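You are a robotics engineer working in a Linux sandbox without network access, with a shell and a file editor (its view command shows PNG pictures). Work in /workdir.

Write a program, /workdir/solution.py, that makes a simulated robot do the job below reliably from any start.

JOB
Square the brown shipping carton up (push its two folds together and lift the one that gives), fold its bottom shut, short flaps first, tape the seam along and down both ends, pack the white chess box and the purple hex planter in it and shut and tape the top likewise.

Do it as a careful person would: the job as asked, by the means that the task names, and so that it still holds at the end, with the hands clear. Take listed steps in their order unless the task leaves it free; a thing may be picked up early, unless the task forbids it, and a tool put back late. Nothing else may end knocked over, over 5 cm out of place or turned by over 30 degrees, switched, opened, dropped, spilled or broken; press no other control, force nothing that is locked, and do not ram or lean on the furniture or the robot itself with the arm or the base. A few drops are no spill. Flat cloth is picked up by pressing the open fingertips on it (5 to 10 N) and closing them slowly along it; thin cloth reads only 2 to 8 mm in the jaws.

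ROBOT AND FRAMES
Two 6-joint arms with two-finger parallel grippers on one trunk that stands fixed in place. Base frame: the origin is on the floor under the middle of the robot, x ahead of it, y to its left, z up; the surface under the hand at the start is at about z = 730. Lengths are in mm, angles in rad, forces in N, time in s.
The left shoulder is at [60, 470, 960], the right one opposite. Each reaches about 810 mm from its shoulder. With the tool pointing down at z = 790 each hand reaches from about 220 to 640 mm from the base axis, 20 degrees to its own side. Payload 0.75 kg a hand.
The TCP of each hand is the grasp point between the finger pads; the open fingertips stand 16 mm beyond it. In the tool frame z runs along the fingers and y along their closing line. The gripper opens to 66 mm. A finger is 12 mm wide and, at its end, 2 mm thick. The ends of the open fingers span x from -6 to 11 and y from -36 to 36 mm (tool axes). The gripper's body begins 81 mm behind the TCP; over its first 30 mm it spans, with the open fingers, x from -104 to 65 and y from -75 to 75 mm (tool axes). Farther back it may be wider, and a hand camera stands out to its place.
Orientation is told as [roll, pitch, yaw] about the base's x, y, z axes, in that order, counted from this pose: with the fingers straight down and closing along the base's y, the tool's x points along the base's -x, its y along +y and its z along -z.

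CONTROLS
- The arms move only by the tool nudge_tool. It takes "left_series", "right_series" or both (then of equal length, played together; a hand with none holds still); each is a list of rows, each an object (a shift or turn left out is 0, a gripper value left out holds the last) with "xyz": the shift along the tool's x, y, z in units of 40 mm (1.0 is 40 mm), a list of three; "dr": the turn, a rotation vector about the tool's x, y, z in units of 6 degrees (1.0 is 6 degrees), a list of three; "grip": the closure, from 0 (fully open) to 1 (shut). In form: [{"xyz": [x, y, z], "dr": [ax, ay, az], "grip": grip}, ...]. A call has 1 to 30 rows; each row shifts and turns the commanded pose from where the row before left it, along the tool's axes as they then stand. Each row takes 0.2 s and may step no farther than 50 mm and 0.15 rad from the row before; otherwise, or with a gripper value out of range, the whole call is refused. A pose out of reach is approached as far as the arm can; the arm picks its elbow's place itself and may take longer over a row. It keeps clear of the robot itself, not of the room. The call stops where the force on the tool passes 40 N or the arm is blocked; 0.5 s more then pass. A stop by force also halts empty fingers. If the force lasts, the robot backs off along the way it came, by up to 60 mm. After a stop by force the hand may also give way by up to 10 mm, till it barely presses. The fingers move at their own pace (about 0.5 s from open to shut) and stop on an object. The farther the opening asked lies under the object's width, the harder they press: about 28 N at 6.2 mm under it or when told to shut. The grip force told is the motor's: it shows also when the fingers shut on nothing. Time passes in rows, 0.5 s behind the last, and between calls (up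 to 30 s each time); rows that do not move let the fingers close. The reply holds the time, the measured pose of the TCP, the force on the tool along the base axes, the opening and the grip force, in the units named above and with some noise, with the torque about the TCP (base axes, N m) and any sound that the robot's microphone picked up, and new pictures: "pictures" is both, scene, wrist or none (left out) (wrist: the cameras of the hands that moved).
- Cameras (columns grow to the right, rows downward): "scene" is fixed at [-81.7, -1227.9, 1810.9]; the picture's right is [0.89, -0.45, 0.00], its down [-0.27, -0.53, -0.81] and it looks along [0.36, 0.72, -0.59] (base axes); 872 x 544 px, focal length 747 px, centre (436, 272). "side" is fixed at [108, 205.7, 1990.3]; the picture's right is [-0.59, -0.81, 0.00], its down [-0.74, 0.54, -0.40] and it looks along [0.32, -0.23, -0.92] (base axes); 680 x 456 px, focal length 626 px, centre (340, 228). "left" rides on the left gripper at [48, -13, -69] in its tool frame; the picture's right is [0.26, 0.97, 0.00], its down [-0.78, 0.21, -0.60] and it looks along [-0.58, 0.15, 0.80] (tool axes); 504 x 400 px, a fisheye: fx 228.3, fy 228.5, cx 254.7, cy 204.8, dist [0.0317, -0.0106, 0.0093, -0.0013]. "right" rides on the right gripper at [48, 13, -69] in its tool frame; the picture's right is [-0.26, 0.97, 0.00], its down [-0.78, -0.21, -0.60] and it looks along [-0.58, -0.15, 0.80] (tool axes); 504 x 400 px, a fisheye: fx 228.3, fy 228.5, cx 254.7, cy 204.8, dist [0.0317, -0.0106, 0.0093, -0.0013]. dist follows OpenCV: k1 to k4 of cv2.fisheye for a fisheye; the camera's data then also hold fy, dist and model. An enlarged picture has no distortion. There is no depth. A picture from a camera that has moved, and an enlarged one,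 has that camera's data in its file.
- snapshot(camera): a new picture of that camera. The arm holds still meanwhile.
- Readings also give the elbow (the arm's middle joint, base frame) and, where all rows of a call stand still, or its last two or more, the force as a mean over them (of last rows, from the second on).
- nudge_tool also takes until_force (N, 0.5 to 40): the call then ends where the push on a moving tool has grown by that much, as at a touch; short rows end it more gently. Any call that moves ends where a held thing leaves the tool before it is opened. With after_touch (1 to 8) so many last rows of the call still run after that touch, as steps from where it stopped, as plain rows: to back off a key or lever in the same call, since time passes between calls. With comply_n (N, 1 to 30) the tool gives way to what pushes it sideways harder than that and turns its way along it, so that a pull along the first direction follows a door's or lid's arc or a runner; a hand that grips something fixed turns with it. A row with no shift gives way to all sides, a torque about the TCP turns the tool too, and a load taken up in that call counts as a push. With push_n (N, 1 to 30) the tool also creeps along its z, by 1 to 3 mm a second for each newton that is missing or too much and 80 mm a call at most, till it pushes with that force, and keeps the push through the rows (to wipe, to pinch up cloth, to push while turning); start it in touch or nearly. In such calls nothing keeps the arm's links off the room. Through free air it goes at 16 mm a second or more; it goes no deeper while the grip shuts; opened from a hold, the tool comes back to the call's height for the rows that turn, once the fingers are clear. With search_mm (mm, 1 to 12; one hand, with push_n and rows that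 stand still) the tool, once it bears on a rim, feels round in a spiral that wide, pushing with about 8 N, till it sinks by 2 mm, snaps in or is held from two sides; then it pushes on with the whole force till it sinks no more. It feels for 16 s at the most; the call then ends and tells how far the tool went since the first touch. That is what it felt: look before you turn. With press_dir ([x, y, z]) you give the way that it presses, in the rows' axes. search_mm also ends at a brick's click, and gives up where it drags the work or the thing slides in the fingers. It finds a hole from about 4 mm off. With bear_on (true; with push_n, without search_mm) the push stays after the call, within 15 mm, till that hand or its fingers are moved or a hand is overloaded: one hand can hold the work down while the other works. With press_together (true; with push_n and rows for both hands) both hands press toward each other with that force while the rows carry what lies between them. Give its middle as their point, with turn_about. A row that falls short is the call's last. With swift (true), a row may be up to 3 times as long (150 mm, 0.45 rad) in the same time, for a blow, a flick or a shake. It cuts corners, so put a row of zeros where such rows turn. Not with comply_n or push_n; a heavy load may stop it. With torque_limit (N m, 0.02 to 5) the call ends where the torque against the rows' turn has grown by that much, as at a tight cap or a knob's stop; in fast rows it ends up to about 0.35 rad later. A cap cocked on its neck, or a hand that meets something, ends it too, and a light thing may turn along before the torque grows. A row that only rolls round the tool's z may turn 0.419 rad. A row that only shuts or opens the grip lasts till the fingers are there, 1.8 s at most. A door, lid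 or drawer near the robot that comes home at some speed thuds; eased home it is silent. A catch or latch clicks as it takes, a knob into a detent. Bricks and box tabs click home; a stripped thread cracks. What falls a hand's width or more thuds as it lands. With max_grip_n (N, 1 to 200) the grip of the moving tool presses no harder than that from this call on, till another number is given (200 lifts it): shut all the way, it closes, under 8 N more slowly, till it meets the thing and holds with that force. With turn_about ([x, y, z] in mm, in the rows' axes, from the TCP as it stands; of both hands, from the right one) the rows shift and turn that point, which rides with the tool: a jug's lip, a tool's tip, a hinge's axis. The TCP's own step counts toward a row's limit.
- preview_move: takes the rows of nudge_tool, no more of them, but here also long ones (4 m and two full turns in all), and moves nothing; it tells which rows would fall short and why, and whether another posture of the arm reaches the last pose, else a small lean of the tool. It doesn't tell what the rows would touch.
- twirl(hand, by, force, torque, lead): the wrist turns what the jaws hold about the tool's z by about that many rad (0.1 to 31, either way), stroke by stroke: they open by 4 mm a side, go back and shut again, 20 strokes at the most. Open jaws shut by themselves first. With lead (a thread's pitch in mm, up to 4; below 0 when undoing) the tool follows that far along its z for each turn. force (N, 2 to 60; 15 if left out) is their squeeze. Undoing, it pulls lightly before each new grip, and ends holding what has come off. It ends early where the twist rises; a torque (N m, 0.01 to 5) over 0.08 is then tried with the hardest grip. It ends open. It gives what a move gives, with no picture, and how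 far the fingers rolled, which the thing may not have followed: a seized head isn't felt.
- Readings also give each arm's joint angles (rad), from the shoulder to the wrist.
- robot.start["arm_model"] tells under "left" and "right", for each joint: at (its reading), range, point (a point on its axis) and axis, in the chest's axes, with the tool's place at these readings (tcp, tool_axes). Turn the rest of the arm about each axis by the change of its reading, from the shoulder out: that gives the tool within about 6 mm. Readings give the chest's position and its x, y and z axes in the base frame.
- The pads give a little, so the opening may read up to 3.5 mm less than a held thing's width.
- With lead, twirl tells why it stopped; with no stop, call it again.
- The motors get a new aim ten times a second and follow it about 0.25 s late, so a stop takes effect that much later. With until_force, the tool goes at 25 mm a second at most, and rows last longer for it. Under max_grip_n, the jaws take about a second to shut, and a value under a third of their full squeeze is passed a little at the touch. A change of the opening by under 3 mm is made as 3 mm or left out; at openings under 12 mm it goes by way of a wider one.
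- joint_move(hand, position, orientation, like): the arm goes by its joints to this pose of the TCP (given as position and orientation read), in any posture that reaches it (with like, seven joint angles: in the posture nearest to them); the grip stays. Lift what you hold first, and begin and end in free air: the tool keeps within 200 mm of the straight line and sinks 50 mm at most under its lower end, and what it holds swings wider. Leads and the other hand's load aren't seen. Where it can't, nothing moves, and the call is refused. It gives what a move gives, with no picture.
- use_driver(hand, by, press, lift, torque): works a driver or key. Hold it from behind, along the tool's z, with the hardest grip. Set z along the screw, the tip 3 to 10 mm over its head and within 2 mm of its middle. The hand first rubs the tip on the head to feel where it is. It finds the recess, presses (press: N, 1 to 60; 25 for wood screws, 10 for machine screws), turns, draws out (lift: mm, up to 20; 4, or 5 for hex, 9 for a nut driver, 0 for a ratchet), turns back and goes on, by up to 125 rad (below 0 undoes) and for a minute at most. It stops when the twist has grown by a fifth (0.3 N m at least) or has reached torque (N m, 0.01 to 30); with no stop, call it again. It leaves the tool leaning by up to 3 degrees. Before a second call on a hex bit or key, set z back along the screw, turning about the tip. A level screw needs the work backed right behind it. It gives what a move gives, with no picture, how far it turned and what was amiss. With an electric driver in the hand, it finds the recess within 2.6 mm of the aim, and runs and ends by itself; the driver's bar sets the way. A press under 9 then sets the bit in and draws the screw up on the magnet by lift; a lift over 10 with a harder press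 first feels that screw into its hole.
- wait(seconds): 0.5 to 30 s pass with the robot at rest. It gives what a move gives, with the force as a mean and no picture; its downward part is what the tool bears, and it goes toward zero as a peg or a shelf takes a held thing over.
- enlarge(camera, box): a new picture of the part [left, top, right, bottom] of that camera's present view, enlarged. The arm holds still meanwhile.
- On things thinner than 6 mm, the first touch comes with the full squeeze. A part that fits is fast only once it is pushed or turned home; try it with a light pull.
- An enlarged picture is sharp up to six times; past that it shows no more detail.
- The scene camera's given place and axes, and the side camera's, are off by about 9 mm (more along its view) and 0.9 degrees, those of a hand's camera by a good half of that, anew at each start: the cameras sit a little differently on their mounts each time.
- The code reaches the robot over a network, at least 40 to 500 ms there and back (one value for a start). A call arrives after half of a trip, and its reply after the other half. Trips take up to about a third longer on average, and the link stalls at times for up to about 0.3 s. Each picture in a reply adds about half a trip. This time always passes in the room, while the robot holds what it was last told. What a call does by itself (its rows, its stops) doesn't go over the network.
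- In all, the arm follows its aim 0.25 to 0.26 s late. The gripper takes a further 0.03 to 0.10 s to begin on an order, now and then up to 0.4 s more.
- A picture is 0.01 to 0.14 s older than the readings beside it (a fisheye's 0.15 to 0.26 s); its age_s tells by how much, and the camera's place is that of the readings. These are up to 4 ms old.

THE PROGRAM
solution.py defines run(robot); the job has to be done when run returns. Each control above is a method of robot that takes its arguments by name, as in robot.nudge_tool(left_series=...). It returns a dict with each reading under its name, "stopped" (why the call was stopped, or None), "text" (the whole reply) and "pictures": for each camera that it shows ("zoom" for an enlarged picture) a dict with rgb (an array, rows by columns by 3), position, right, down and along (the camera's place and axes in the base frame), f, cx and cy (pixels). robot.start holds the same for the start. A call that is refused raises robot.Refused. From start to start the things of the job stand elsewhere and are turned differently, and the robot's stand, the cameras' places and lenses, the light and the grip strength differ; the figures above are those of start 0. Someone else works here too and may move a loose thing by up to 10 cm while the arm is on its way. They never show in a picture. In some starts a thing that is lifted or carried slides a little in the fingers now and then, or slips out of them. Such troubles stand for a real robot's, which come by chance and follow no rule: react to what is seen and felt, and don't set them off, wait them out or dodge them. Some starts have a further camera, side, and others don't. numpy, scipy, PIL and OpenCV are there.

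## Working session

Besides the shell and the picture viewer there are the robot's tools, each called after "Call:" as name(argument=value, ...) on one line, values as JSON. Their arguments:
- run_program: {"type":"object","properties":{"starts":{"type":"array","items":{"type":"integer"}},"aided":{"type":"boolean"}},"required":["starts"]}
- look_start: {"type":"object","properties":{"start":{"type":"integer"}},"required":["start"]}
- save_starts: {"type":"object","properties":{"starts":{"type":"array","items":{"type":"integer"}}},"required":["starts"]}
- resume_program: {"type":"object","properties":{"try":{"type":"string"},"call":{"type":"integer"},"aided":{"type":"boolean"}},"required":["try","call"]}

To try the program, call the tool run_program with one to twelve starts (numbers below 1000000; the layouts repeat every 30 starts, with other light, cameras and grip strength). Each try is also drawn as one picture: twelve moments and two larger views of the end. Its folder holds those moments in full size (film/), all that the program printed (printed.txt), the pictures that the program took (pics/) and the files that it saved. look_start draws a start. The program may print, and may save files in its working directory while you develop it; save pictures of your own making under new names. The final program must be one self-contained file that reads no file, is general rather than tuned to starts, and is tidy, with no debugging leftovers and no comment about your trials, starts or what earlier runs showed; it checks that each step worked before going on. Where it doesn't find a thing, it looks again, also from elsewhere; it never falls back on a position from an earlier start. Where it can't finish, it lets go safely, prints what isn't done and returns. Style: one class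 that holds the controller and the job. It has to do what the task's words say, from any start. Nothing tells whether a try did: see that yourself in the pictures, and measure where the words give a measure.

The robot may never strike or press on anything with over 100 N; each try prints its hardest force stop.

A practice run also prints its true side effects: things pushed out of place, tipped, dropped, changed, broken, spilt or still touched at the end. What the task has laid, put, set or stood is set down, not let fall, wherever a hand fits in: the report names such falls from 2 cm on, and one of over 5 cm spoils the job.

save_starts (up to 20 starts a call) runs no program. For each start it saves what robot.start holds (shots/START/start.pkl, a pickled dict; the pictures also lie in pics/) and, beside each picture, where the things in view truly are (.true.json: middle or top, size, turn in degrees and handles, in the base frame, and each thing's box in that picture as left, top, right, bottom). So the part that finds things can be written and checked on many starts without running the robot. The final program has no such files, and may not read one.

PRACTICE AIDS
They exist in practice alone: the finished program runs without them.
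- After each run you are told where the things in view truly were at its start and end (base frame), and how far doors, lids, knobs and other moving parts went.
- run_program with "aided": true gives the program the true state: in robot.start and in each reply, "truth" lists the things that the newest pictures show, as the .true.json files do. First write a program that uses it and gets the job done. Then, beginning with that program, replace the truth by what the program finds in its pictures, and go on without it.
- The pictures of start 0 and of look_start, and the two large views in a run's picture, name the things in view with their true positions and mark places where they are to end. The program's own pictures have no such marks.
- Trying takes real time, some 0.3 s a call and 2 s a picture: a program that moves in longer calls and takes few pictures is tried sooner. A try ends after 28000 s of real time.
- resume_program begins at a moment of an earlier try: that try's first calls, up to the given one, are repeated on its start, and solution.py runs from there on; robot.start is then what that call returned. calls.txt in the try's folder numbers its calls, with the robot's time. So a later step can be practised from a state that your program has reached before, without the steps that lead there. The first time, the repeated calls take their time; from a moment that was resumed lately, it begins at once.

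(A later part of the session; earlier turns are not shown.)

View /workdir/view/a.png

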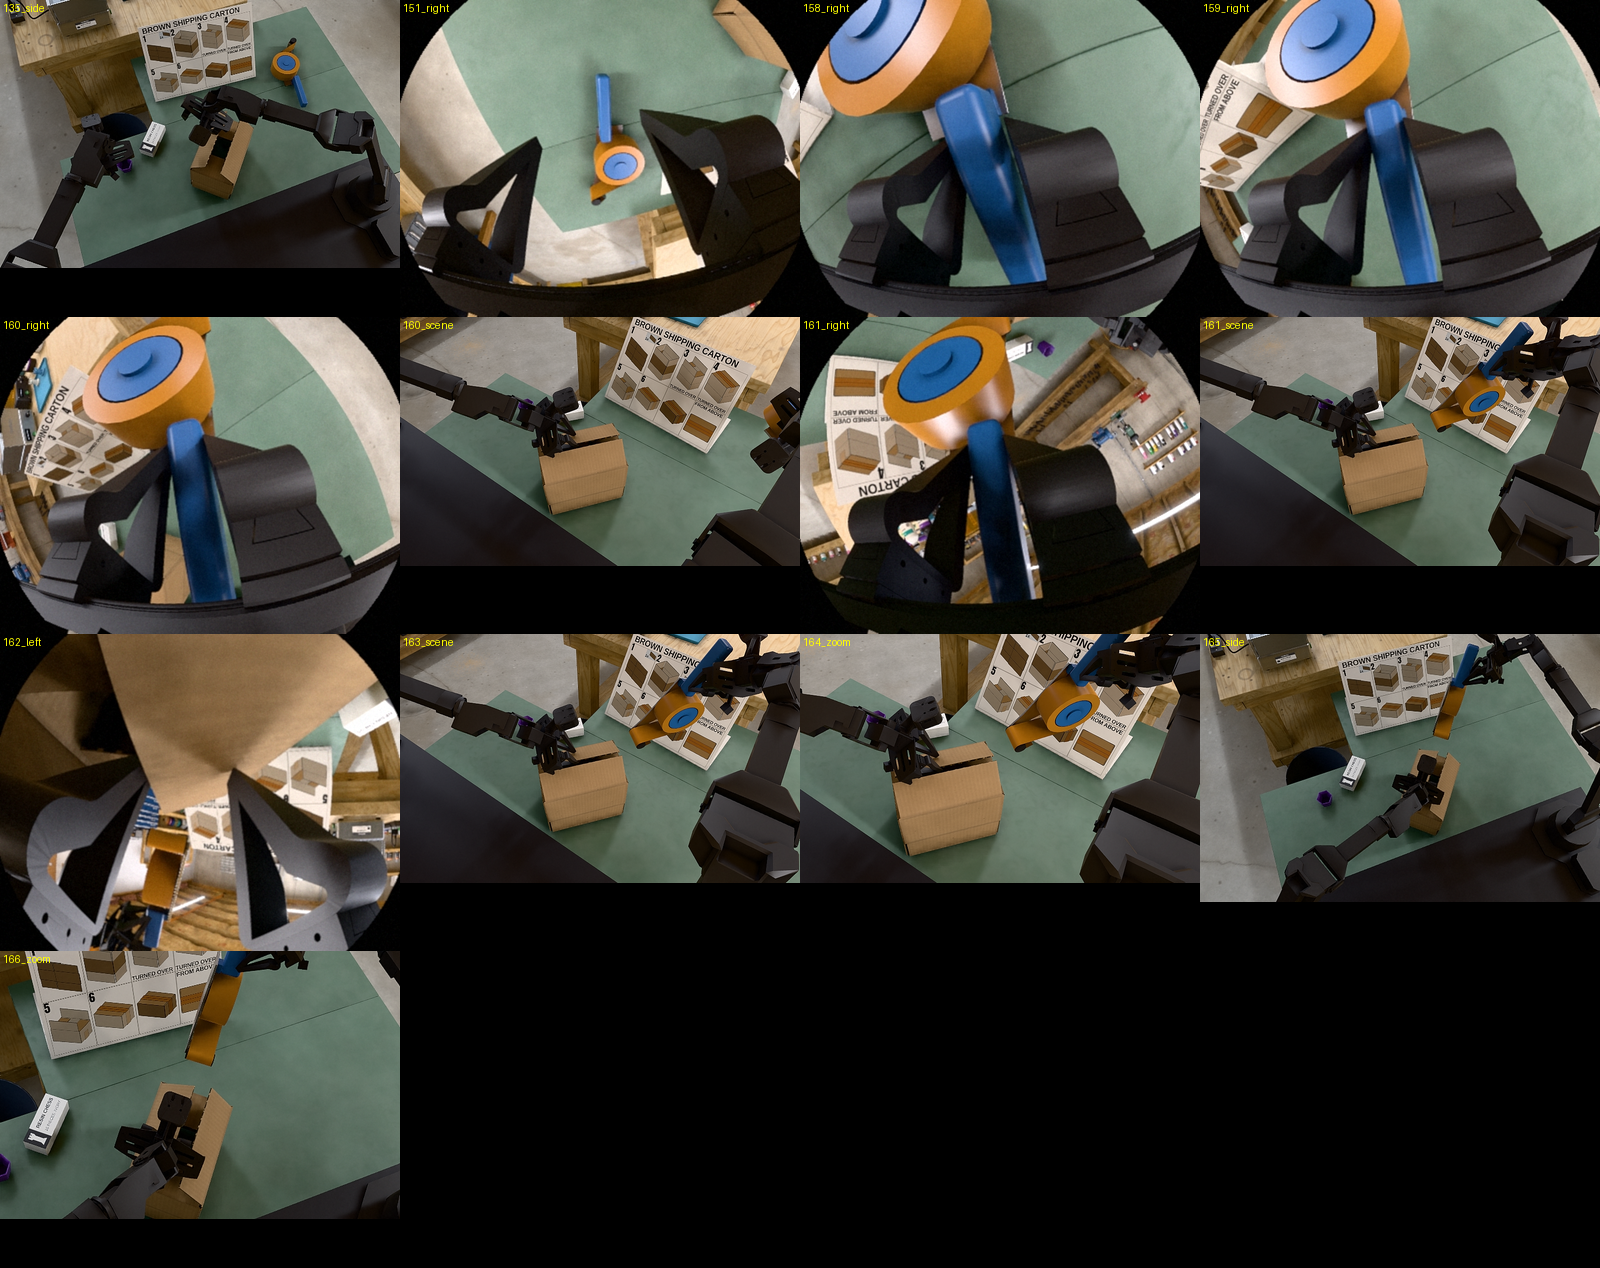

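```bash
cd /workdir; wc -l dev/*.py
```

```text
   21 dev/clear.py
   17 dev/fake.py
   45 dev/gun.py
  200 dev/lib.py
  131 dev/steps.py
  414 total
```

```bash
cd /workdir; cat dev/lib.py
```

```text
import numpy as np, json, time, pickle, os
from scipy.spatial.transform import Rotation as Rot
np.set_printoptions(precision=2, suppress=True, linewidth=200)
A=lambda *a: np.array(a if len(a)>1 else a[0],float)
R0=np.diag([-1.,1,-1])
D=np.pi/180
def unit(v): v=np.asarray(v,float); return v/np.linalg.norm(v)
def rot(axis,ang): return Rot.from_rotvec(unit(axis)*ang).as_matrix()
def Rz(a): return rot([0,0,1],a)
def Ry(a): return rot([0,1,0],a)
def Rx(a): return rot([1,0,0],a)
def from_rpy(o): return Rot.from_euler('xyz',o).as_matrix()@R0
def to_rpy(R): return Rot.from_matrix(R@R0).as_euler('xyz')
def rv(R): return Rot.from_matrix(R).as_rotvec()
def frame(z,y):
    z=unit(z); y=np.asarray(y,float); y=unit(y-z*(y@z)); return np.column_stack([np.cross(y,z),y,z])
SH={'left':A(60,470,960),'right':A(60,-470,960)}
LO=A(-3.054,-1.815,0.035,-3.054,-1.832,-3.054); HI=A(3.054,1.2217,3.106,3.054,2.199,3.054)
L1,L2,L3,OFF=305.94,300.,200.,0.1974
def fk(h,q):
    s=1 if h=='right' else -1
    R=Rz(s*q[0]); el=SH[h]+R@Ry(q[1]+OFF)@A(0,0,L1)
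    R=R@Ry(q[1]+q[2]); w=el+R@A(0,0,L2)
    R=R@Rz(s*q[3])@Ry(q[4])@Rz(s*q[5])
    return w+R[:,2]*L3,R,el,w
def ik(h,p,R,near=None):
    s=1 if h=='right' else -1
    w=p-R[:,2]*L3-SH[h]; az=np.arctan2(w[1],w[0]); r=np.hypot(w[0],w[1]); d=np.linalg.norm(w)
    c=(d*d-L1*L1-L2*L2)/(2*L1*L2)
    if abs(c)>1: return None
    e=np.arccos(c); a=np.arctan2(r,w[2])-np.arctan2(L2*np.sin(e),L1+L2*np.cos(e))
    q2=a-OFF; q3=e+OFF
    M=(Rz(az)@Ry(q2+q3)).T@R
    b=np.arccos(np.clip(M[2,2],-1,1)); al=np.arctan2(M[1,2],M[0,2]); ga=np.arctan2(M[2,1],-M[2,0])
    wrap=lambda x:(x+np.pi)%(2*np.pi)-np.pi
    sols=[A(s*az,q2,q3,s*al,b,s*ga),A(s*az,q2,q3,s*wrap(al+np.pi),-b,s*wrap(ga+np.pi))]
    if near is None: return sols[0]
    return min(sols,key=lambda q:np.abs(q-near).sum())
def margin(q): return -9 if q is None else min((q-LO).min(),(HI-q).min())
def short(n): return n.replace('brown shipping carton ','').replace(' flap','')
Z=A(0,0,1); X=A(1,0,0); Y=A(0,1,0)
def I(v): return '('+','.join(str(int(round(x))) for x in v)+')'
def log(*a):
    with open('log.txt','a') as f: print(*a,file=f)
def tip(p,R,g=None): return (p-R[:,2]*16,R,g)
def true_box(t):
    th=2.
    for k in ('left wall','right wall'):
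        if k in t: th=t[k]['now']
    if 'back wall' in t: th=180-t['back wall']['now']
    a=th*D; d=A(np.cos(a),0,np.sin(a)); n=A(-np.sin(a),0,np.cos(a))
    W={'front':(A(105,0,0),-Z,50.5),'left':(70*d,n,46.6),'right':(210*X+70*d,-n,46.6),'back':(140*d+105*X,Z,50.5)}
    P=[];Q=[]
    for k,(cc,o,hh) in W.items():
        nm='brown shipping carton' if k=='front' else k+' wall'
        if nm in t: P.append(cc+1.9*o); Q.append(t[nm]['centre'])
        for e,sg in (('bottom',-1),('top',1)):
            f=t.get(k+' '+e)
            if f:
                ph=f['now']*D; pv=cc+1.9*o+sg*hh*Y
                P.append(pv); Q.append(f['pivot']); P.append(pv+35.3*(sg*np.cos(ph)*Y-np.sin(ph)*o)); Q.append(f['centre'])
    if len(P)<3: return A(0,0,0),X,Y,Z,th
    P=A(P);Q=A(Q); R=Rot.align_vectors(Q-Q.mean(0),P-P.mean(0))[0].as_matrix()
    return Q.mean(0)+R@(105*X+70*d-P.mean(0)),R[:,0],R[:,1],R[:,2],th
def geo(c):
    cc,u,v,w=c.box(); th=c.theta(); C=cc+105*u-70*(np.cos(th*D)*u+np.sin(th*D)*w); C[2]=730
    v=unit(v*A(1,1,0)); return C,np.cross(v,Z),v,th
class Ctl:
    def __init__(s,robot):
        s.r=robot; s.last=dict(robot.start); s.truth={}; s.take(robot.start); s.n=0
        s.cmd={h:s.pose(h) for h in SH}; s.t0=time.time()
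    def take(s,r):
        for k,v in r.items():
            if k!='pictures': s.last[k]=v
        for t in r.get('truth',[]) or []: s.truth[short(t['name'])]=t
        if r.get('truth'): s.fresh={short(t['name']):t for t in r['truth']}
        s.pics=r.get('pictures',{}) or {}
        return r
    def pose(s,h): return A(s.last[h+'_position']),from_rpy(s.last[h+'_orientation'])
    def q(s,h): return np.delete(A(s.last[h+'_joint angles']),2)
    def force(s,h): return A(s.last[h+'_force'])
    def call(s,name,**k):
        s.n+=1
        return s.take(getattr(s.r,name)(**k))
    def st(s,tag='',hands=('left','right')):
        out=f"[{s.n} t={s.last['clock']:.1f}] {tag}"
        for h in hands:
            p,R=s.pose(h); pc,Rc=s.cmd[h]
            out+=f" |{h[0]} p{I(p)} e{I(p-pc)} F{I(s.force(h))}"
            a=np.linalg.norm(rv(R@Rc.T))/D
            if a>3: out+=f' a{a:.0f}'
        log(out, (s.last.get('stopped') or '')[:90])
    def angles(s):
        g=lambda k:f"{s.truth[k]['now']:.0f}" if k in s.fresh else '?'
        return f'w{s.theta():.0f}'+' B['+' '.join(g(k+' bottom') for k in ('left','right','front','back'))+'] T['+' '.join(g(k+' top') for k in ('left','right','front','back'))+']'
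    def box(s):
        """true centre and axes (u: left->right, v: bottom->top, w: front->back)"""
        return true_box(s.fresh)[:4]
    def theta(s): return true_box(s.fresh)[4]
    def bs(s,tag):
        c,u,v,w=s.box(); s.st(f"{tag} {s.angles()} c{I(c)} u{I(u*100)} v{I(v*100)}")
    def path(s,way,mm=30,rad=0.12,n=None,joint=False):
        """way: {hand:[(p,R[,grip]),...]} -> dense pose lists of equal length"""
        out={h:[] for h in way}; cur={h:s.cmd[h] for h in way}
        for i in range(max(len(w) for w in way.values())):
            tg={h:(w[i] if i<len(w) and w[i] is not None else cur[h]) for h,w in way.items()}
            tg={h:((cur[h][0] if t[0] is None else A(t[0])),(cur[h][1] if t[1] is None else t[1]))+tuple(t[2:]) for h,t in tg.items()}
            if joint:
                Q={h:(ik(h,*cur[h]),ik(h,*t[:2])) for h,t in tg.items()}
                for h,(a,b) in Q.items():
                    if margin(b)<0.01: raise RuntimeError(f'{h} cannot reach {I(tg[h][0])} z{I(tg[h][1][:,2]*100)} q={b}')
                k=1
                while True:
                    PP={h:[fk(h,a+(b-a)*j/k)[:2] for j in range(k+1)] for h,(a,b) in Q.items()}
                    if all(np.linalg.norm(x[0]-y[0])<=mm and np.linalg.norm(rv(x[1].T@y[1]))<=rad for L in PP.values() for x,y in zip(L,L[1:])) and all(np.abs(b-a).max()/k<.25 for a,b in Q.values()): break
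                    k+=1
                for h,t in tg.items(): out[h]+=[x+tuple(t[2:]) for x in PP[h][1:]]; cur[h]=t[:2]
                continue
            k=n or max(1,*[int(np.ceil(max(np.linalg.norm(t[0]-cur[h][0])/mm,np.linalg.norm(rv(cur[h][1].T@t[1]))/rad)-1e-6)) for h,t in tg.items()])
            for h,t in tg.items():
                p0,Ra=cur[h][:2]; w=rv(Ra.T@t[1])
                for j in range(1,k+1):
                    out[h].append((p0+(t[0]-p0)*j/k,Ra@Rot.from_rotvec(w*j/k).as_matrix())+tuple(t[2:]))
                cur[h]=t[:2]
        return out
    def rows(s,start,poses):
        p,R=start; rows=[]
        for t in poses:
            row={'xyz':(R.T@(t[0]-p)/40).tolist(),'dr':(rv(R.T@t[1])/(6*D)).tolist()}
            if len(t)>2 and t[2] is not None: row['grip']=float(t[2])
            rows.append(row); p,R=t[:2]
        return rows
    def go(s,left=None,right=None,mm=30,rad=0.12,n=None,joint=False,**kw):
        way={h:(w if isinstance(w,list) else [w]) for h,w in (('left',left),('right',right)) if w is not None}
        P=s.path(way,mm,rad,n,joint); N=len(next(iter(P.values())))
        for h in P:
            q=s.q(h)
            for t in P[h]:
                q0,q=q,ik(h,t[0],t[1])
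                if margin(q)<0.01 or np.abs(q-q0).max()>1.0: raise RuntimeError(f'{h} cannot reach {I(t[0])} z{I(t[1][:,2]*100)} q={q} from {q0}')
        for i in range(0,N,30):
            a={h+'_series':s.rows(s.cmd[h],P[h][i:i+30]) for h in P}
            k=dict(kw)
            if i+30<N: k.pop('pictures',None)
            r=s.call('nudge_tool',**a,**k)
            for h in P: s.cmd[h]=P[h][i:i+30][-1][:2]
            if 'out of reach' in r['text'] or 'fell short' in r['text']:
                log('SHORT',[l for l in r['text'].split('\n') if 'reach' in l or 'short' in l]); r['stopped']=r['stopped'] or 'short'
            if r['stopped']:
                for h in P: s.cmd[h]=s.pose(h)
                break
        return r
    def zoom(s,cam,pt,half=200):
        c=s.r.start['pictures'].get(cam) if cam not in getattr(s,'cams',{}) else s.cams[cam]
        if c is None:
            c=s.call('snapshot',camera=cam)['pictures'][cam]; s.cams=getattr(s,'cams',{}); s.cams[cam]=c
        d=A(pt)-c['position']; z=d@c['along']; u=c['cx']+c['f']*(d@c['right'])/z; v=c['cy']+c['f']*(d@c['down'])/z
        H,W=c['rgb'].shape[:2]; b=min(half*c['f']/z,H/2-1); a=min(b*W/H,W/2-1)
        u=np.clip(u,a,W-a); v=np.clip(v,b,H-b)
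        return s.call('enlarge',camera=cam,box=[int(u-a),int(v-b),int(u+a),int(v+b)])
def lowz(p,R,w=0):
    """height of the fingertips' lowest corner"""
    return min((p+R@A(x,y,16))[2] for x in (-6,11) for y in (-w/2-2,w/2+2))
def touch(c,hands,z0=730):
    """lower the hands till each rests lightly on the surface; gives the read height of its lowest corner there"""
    out={}; lag={}
    for h in hands: lag[h]=(c.pose(h)[0]-c.cmd[h][0])[2]
    for k in range(12):
        todo=[h for h in hands if h not in out]
        if not todo: break
        before={h:c.pose(h)[0][2] for h in todo}
        c.go(**{h:(c.cmd[h][0]-Z*4,None) for h in todo})
        for h in todo:
            if before[h]-c.pose(h)[0][2]<1.8 and (c.pose(h)[0]-c.cmd[h][0])[2]>2:
                out[h]=lowz(*c.pose(h),c.last[h+'_width'])-z0
    return out
def settle(c,tg,tol=1.2,tries=4,axes=(1,1,1)):
    """tg {hand: TCP position}: shift the commands till the readings are there"""
    for k in range(tries):
        e={h:(p-c.pose(h)[0])*A(axes) for h,p in tg.items()}
        e={h:v for h,v in e.items() if np.linalg.norm(v)>tol}
        if not e: break
        c.go(**{h:(c.cmd[h][0]+v,None) for h,v in e.items()})
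def limit(h,p,b,lim):
    r=unit((p-SH[h])*A(1,1,0)); M=np.array([r,np.cross(Z,r),Z]); lim=A(lim)
    return M.T@np.clip(M@b,-lim,lim)
def follow(c,way,tag='',lim=(18,55,28),tol=3,again=1,mm=12,show=True,**kw):
    """way: list of {hand: (p,R,grip)}; the commands lead by what the readings lag"""
    c.bias=getattr(c,'bias',{})
    for i,w in enumerate(way):
        for k in range(again+1):
            r=c.go(**{h:(t[0]+c.bias.get(h,0),)+tuple(t[1:]) for h,t in w.items()},mm=mm,**kw)
            err=0
            for h,t in w.items():
                e=t[0]-c.pose(h)[0]; err=max(err,np.linalg.norm(e))
                c.bias[h]=limit(h,t[0],c.bias.get(h,0)+.9*e,lim)
            if err<tol or r['stopped']: break
        if show: c.bs(f"{tag}{i} err{err:.0f} "+' '.join(f"w{c.last[h+'_width']:.0f}/{c.last[h+'_grip_force']:.0f}" for h in w))
        if r['stopped']: return False
    return True
```

```bash
cd /workdir; cat dev/steps.py; cat dev/gun.py; cat solution.py
```

```text
from lib import *
def square(c,top=140):
    for tr,hr,lagmax in ((.45,2,20),(.4,3,24),(.45,1,26),(.5,1,22)):
        C,u,v,a0=geo(c); B=C+u*140; Aa=C-u*210
        RL=frame(u*np.sin(.7)-Z*np.cos(.7),-u*np.cos(.7)-Z*np.sin(.7)); RR=frame(-u*np.sin(tr)-Z*np.cos(tr),-v)
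        c.go(left=tip(Aa-u*14+Z*40,RL,1),right=tip(B+u*18+Z*40,RR,1))
        c.go(left=tip(Aa-u*14+Z*15,RL,1),right=tip(B+u*18+Z*15,RR,1),mm=15)
        t=touch(c,('left','right'))
        z0=c.pose('right')[0][2]; P=lambda:c.pose('right')[0]; lag=lambda:(P()-c.cmd['right'][0])@u
        c.go(right=(c.cmd['right'][0]+Z*(8+hr),None))
        o=f"tr{tr}:"
        for k in range(14):
            if lag()>lagmax-3: break
            d=min(9,lagmax-lag())
            c.go(right=(c.cmd['right'][0]-u*d+Z*np.clip((z0+hr-P()[2])*.7,-3,3),None),mm=10); o+=f" {P()[2]-z0:.0f}/{lag():.0f}"
        p0=P().copy(); o+=' | lift'
        for k in range(8):
            c.go(right=(c.cmd['right'][0]-u*np.clip(lagmax-lag(),0,4)+Z*10,None),mm=5); o+=f" ({(p0-P())@u:.0f},{P()[2]-z0:.0f})/{lag():.0f} w{c.theta():.0f}"
            if lag()<8 or c.theta()>15: break
        log(o)
        if c.theta()>5: break
        c.go(left=(c.cmd['left'][0]+Z*20,None),right=[(P()+u*5+Z*5,None),(p0+u*25+Z*30,None)],mm=10)
    arc=lambda a,r=0:(p0+u*((140-r)*np.cos(a*D)-140)+Z*((140-r)*np.sin(a*D)-5),RR)
    for a,r in ((40,6),(60,8),(75,11),(86,15)):
        c.go(right=[arc(a-8,r),arc(a,r)],mm=8); c.bs(f'arc {a}')
    c.go(left=[(c.cmd['left'][0]+Z*12,None),(c.cmd['left'][0]-u*60+Z*50,None),(c.cmd['left'][0]-u*180+Z*120,None)],mm=20); c.bs('left off')
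    for a in np.arange(100,top+1,10):
        c.go(right=arc(a,12),mm=8); c.bs(f'arc {a}')
    c.zoom('side',C+Z*30,200)
    c.go(right=[arc(a,4) for a in np.arange(top-10,94,-10)],mm=10); c.bs('back')
    c.go(right=(c.cmd['right'][0]+u*40+Z*70,None),mm=10); c.bs('off1')
    c.call('wait',seconds=3); c.bs('wait')
def hands_at(mid,u,rho,half,grip=0):
    """both hands on the end walls; u points from the left hand to the right"""
    f=np.cross(Z,u); x=-f*np.cos(rho*D)+Z*np.sin(rho*D); out={}
    for h,s in (('left',1),('right',-1)):
        z=s*u; y=np.cross(z,x); tau=25*D*np.sin(rho*D)
        R=frame(z*np.cos(tau)-x*np.sin(tau),y)
        lead=max((R@A(a,0,16))@z for a in (-6,11))
        out[h]=(mid-z*(half+lead),R,grip)
    return out
def turn(c,cen,u,off,rho0,rho1,ext,end,squeeze=15):
    """cen: middle of the walls; off: grip point from it; ext: corner points from it; end: where the middle goes"""
    mid=cen+off; H=hands_at(mid,u,rho0,109+30)
    c.go(**{h:(c.cmd[h][0]*A(1,1,0)+Z*1000,None) for h in H})
    c.go(**{h:(p+Z*140-R[:,2]*30,R,g) for h,(p,R,g) in H.items()},joint=True)
    c.go(**H); H=hands_at(mid,u,rho0,109+10); c.go(**H,mm=10); settle(c,{h:t[0] for h,t in H.items()},tol=2); c.bs('at')
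    bias={h:c.cmd[h][0]-H[h][0] for h in H}
    def go(mid,rho,half): return {h:(p+bias[h],R,g) for h,(p,R,g) in hands_at(mid,u,rho,half).items()}
    c.go(**go(mid,rho0,109-squeeze),mm=6); c.bs('squeezed')
    k=int(abs(rho1-rho0)/7.5); way=[]; ax=np.cross(-np.cross(Z,u),Z)
    for i in range(k+1):
        rho=rho0+(rho1-rho0)*i/k; M=rot(ax,(rho-rho0)*D); p=cen+(end-cen)*i/k
        p[2]=730+28-min((M@e)[2] for e in ext); way.append(go(p+M@off,rho,109-squeeze))
    c.go(**way[0],mm=8); c.bs('up')
    for j in range(1,k+1,4):
        c.go(**{h:[w[h] for w in way[j:j+4]] for h in H},mm=12,rad=.07); c.bs('rolled')
    p[2]-=32
    c.go(**go(p+M@off,rho1,109-squeeze),mm=6); c.bs('down')
    c.go(**go(p+M@off,rho1,109+25),mm=6); c.bs('open')
    c.go(**{h:(t[0]+Z*130,t[1]) for h,t in go(p+M@off,rho1,109+70).items()}); c.bs('clear')
def flip1(c):
    cc,u,v,w=c.box(); u=unit(u*A(1,1,0)); v=np.cross(Z,u)
    turn(c,cc,u,Z*20,0,90,[a*120.5*v+b*74*Z for a in (-1,1) for b in (-1,1)],A(400,-70,0))
def stand(c,end,yaw,sg=1):
    """pinch the upper wall through the near opening and stand the tube on its far flaps"""
    cc,u,v,w=c.box(); u=unit(u*A(1,1,0)); v=np.cross(Z,u); th=c.theta()*D
    edge=cc+72*Z+70*np.cos(th)*u-120.5*v
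    def hook(s,h,t):
        z=v*np.cos(t)-Z*np.sin(t); up=v*np.sin(t)+Z*np.cos(t)
        return (edge+v*s+Z*h-z*16+up*33,frame(z,sg*up),0)
    c.go(right=(c.cmd['right'][0]*A(1,1,0)+Z*1000,None),left=(A(350,250,1050),R0))
    c.go(right=hook(-18,70,.8),joint=True)
    c.go(right=hook(-18,-22,.7),mm=20); settle(c,{'right':hook(-18,-22,.7)[0]},tol=2); c.bs('before')
    bias=c.cmd['right'][0]-hook(-18,-22,.7)[0]
    c.go(right=[(p+bias,R) for p,R,g in (hook(10,-25,.6),hook(45,-26,.42),hook(80,-25,.25))],mm=15); c.bs('in')
    c.go(right=(None,None,1),pictures='wrist'); c.bs('pinched')
    g=edge-cc+v*72; R=frame(v,sg*Z)
    ext=[a*120.5*v+b*74*Z for a in (-1,1) for b in (-1,1)]; way=[]; k=20
    for i in range(2,k+1):
        f=i/k; M=Rz(yaw*D*max(0,f*2-1))@rot(-u,90*D*min(1,f*2)); q=cc+(end-cc)*f
        q[2]=730+30-min((M@e)[2] for e in ext); way.append((q+M@g,M@R))
    for j in range(0,len(way),7): c.go(right=way[j:j+7],mm=25,rad=.14); c.bs('rolled')
    c.go(right=(way[-1][0]-Z*33,None),mm=8); c.bs('down')
    c.go(right=(None,None,.6)); c.go(right=(c.cmd['right'][0]+Z*105,None)); c.bs('clear')
def work(c):
    """middle of the rim, e along the seam toward the near left, n across toward the far left"""
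    cc,u,v,w=c.box(); e=unit(u*A(1,1,0)); e*=np.sign(e@A(-.77,.64,0)); n=np.cross(e,Z)
    return A(cc[0],cc[1],cc[2]+50.5),e,n
def low(p,R,g=1,w=0):
    """TCP pose that puts the lowest edge of the fingertips at p"""
    x=min((-6,11),key=lambda a:(R@A(a,0,0))[2]) if abs(R[2,0])>.05 else 2.5
    return (p-R@A(x,0,16),R,g)
def best(h,p,z,y):
    return max((frame(z,s*y) for s in (1,-1)),key=lambda R:margin(ik(h,p,R)))
def fold(c,h,hinge,d,deep=-22,last=.87):
    """way: (inward, above hinge, tilt, grip) of the inner fingertip; d: inward"""
    def P(s,hh,t,g,sg):
        z=-d*np.sin(t*D)-Z*np.cos(t*D); y=d*np.cos(t*D)-Z*np.sin(t*D)
        return {h:tip(hinge+d*s+Z*hh-y*33*(1-g),frame(z,sg*y),g)}
    way=[(-48,66,45,0),(-28,53,45,0),(-8,47,45,0),(16,38,45,0),(36,22,38,0),(45,5,22,0),(40,-10,8,0),(32,deep,0,0),(20,deep,0,.45),(8,deep,0,.75),(5,deep,0,last)]
    sg=max((1,-1),key=lambda sg:min(margin(ik(h,*P(*w,sg)[h][:2])) for w in way))
    p,R,g=P(*way[0],sg)[h]; c.bias={}
    c.go(**{h:(c.cmd[h][0]*A(1,1,0)+Z*max(c.cmd[h][0][2],p[2]+30),None)})
    c.go(**{h:(p+Z*40,R,g)},joint=True)
    follow(c,[P(*w,sg) for w in way],'fold',again=0)
    c.go(**{h:(None,None,.5)}); c.go(**{h:(c.cmd[h][0]+Z*115,None)}); c.bs('free')
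def short_flaps(c):
    for sg,deep,last in ((1,-22,.87),(-1,-22,1)):
        o,e,n=work(c); fold(c,'right',o+sg*e*105-Z*4,-sg*e,deep,last)
def fold_long(c,h,hinge,d):
    def P(s,hh,t,g,sg,ga):
        k=Rz(ga*D)@d; z=-k*np.sin(t*D)-Z*np.cos(t*D); y=k*np.cos(t*D)-Z*np.sin(t*D)
        return {h:tip(hinge+d*s+Z*hh-y*33*(1-g),frame(z,sg*y),g)}
    way=[(-48,66,46,0),(-28,53,46,0),(-8,47,46,0),(14,38,45,0),(30,24,35,0),(43,11,25,0),(48,2,18,0)]
    sg,ga=max(((sg,ga) for sg in (1,-1) for ga in (0,-15,15,-30,30,-40,40)),key=lambda a:min(.15,min(margin(ik(h,*P(*w,*a)[h][:2])) for w in way))-abs(a[1])*1e-4)
    log('oblique',ga); p,R,g=P(*way[0],sg,ga)[h]; c.bias={}
    c.go(**{h:(c.cmd[h][0]*A(1,1,0)+Z*max(c.cmd[h][0][2],p[2]+10),None)})
    c.go(**{h:(p+Z*22,R,g)},joint=True)
    follow(c,[P(*way[0],sg,ga)],'fold',again=1)
    follow(c,[P(*w,sg,ga) for w in way[1:]],'fold',again=0)
    follow(c,[P(*w,sg,ga) for w in ((44,30,18,0),(30,75,18,0))],'off',again=0)
def long_flaps(c):
    for sg in (-1,1):
        o,e,n=work(c); fold_long(c,'right',o+sg*n*70,-sg*n)
    c.go(right=(c.cmd['right'][0]+Z*30,None)); c.go(right=(A(400,-330,1050),R0),joint=True)
def hold(c):
    o,e,n=work(c); z=-e*np.sin(.65)-Z*np.cos(.65); R=best('left',o,z,n); c.bias={}; o=o+e*15
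    P=lambda h,g=0:{'left':low(o+Z*h,R,g)}
    c.go(**P(90),joint=True)
    follow(c,[P(62)],'hold',again=2,tol=2); follow(c,[P(*w) for w in ((44,0),(34,.21),(22,.42),(12,.48),(3,.5),(0,.5))],'hold',again=0,lim=(18,15,34))
from lib import *
from scipy.optimize import least_squares
GRIP=A(-78,-28,24); ROLLER=A(106,-58,27)
def gunR(n,t,phi):
    gx=np.cos(phi*D)*n+np.sin(phi*D)*t; gy=np.sin(phi*D)*n-np.cos(phi*D)*t
    return np.column_stack([gx,gy,np.cross(gx,gy)])
def gunpose(c,p,n,t,phi):
    r,M=c.hold; R=gunR(n,t,phi)@M.T; return (p-R@r,R)
def roller(c):
    p,R=c.pose('right'); return p+R@c.hold[0]
def gun_true(c):
    g=c.truth['blue tape gun']; G0=c.pose('right')[1]@c.hold[1]; d=A(g['handles'][0])-A(g['centre'])
    def f(w):
        G=Rot.from_rotvec(w).as_matrix()@G0
        return np.r_[G@A(-93.3,-18.4,0)-d,(np.arccos(G[2,2])/D-g['tilt'])*1.5,w*3]
    G=Rot.from_rotvec(least_squares(f,np.zeros(3)).x).as_matrix()@G0
    return A(g['centre'])+G@(A(35,9.6,-29)+ROLLER),G
def regrip(c):
    r,G=gun_true(c); p,R=c.pose('right'); c.hold=(R.T@(r-p),R.T@G)
def grep(c,tag):
    r,G=gun_true(c); p,R=c.pose('right'); e=rv((R@c.hold[1]).T@G)/D
    c.st(f"{tag} rol{I(r)} dr{I(r-roller(c))} rot{I(e)}{'' if 'blue tape gun' in c.fresh else '?'} lean{np.arcsin(G[2,2])/D:.0f} w{c.last['right_width']:.1f}",['right'])
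def pick_gun(c,pre=22):
    c.go(right=(c.cmd['right'][0]*A(1,1,0)+Z*1020,None)); c.go(right=(A(450,-540,1000),R0),joint=True,pictures='wrist')
    g=c.truth['blue tape gun']; G=Rz(g['yaw']*D); hub=A(g['centre'])+G@A(29.7,9.6,0); hub[2]=730
    p=hub+G@GRIP
    def fits(R):
        Q=A([ik('right',p-R[:,2]*k,R) for k in (0,30,60)]); return min(map(margin,Q))>.08 and np.ptp(Q[:,5])<1
    R=next(R for R in (Rz(a*D)@G@Ry(-pre*D)@R0@Rz(np.pi) for a in (0,-2,2,-4,4,-6,6,-9,9)) if fits(R))
    c.hold=(R.T@G@(ROLLER-GRIP),R.T@G); up=p-R[:,2]*60; q=ik('right',up,R); log('pick q',q,ik('right',p,R))
    c.go(right=(*fk('right',A(q[0],q[1]-.22,q[2]-.05,0,.75,np.sign(q[5])*2.9))[:2],.15),joint=True); c.go(right=(up,R),joint=True)
    settle(c,{'right':up},axes=(1,1,0))
    c.go(right=(c.cmd['right'][0]+R[:,2]*61,None),mm=15)
    c.go(right=(None,None,1),pictures='wrist'); grep(c,'grip')
    sg=np.sign(q[5])
    c.go(right=fk('right',A(q[0],q[1]-.15,q[2]-.05,q[3]*.5,q[4]+.1,sg*min(abs(q[5]),2.85)))[:2],joint=True,mm=12,pictures='wrist'); grep(c,'lifted')
    c.go(right=fk('right',A(-.1,-.05,1.6,0,1.0,sg*2.8))[:2],joint=True,pictures='both'); grep(c,'high'); regrip(c); log('hold',c.hold[0],rv(c.hold[1]))
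    return p,R
from clear import *
def to_start(c,o,e):
    """bring the gun from above its home to beside the far end wall"""
    n=np.cross(e,Z); p,R=gunpose(c,o-e*(109+11.5+35)+Z*50,e,Z,-70); q=ik('right',p,R)
    way={'right':[fk('right',A(-.05,-.15,1.6,q[3]*.5,1.2,q[5]))[:2],(p,R)]}; P=c.path(way,joint=True)['right']
    log('transit',path_clear('right',P,c.hold,{'carton':(o-Z*60,A(109,74,64),np.column_stack([e,-n,Z]))},spheres('left',*c.cmd['left'])),q)
    c.go(**way,joint=True,pictures='both')
import sys; sys.path.insert(0,'/workdir/dev')
from steps import *
from gun import *
def run(robot):
    c=Ctl(robot); c.call('snapshot',camera='side'); c.go(right=(c.cmd['right'][0]+Z*30,None)); c.go(right=(A(400,-330,1050),R0),joint=True); hold(c)
    pick_gun(c); o,e,n=work(c)
    to_start(c,o,e); c.call('snapshot',camera='left'); grep(c,'start'); c.bs('held'); c.zoom('scene',o-e*100+Z*50,250); c.zoom('side',o-e*100+Z*50,250)
```

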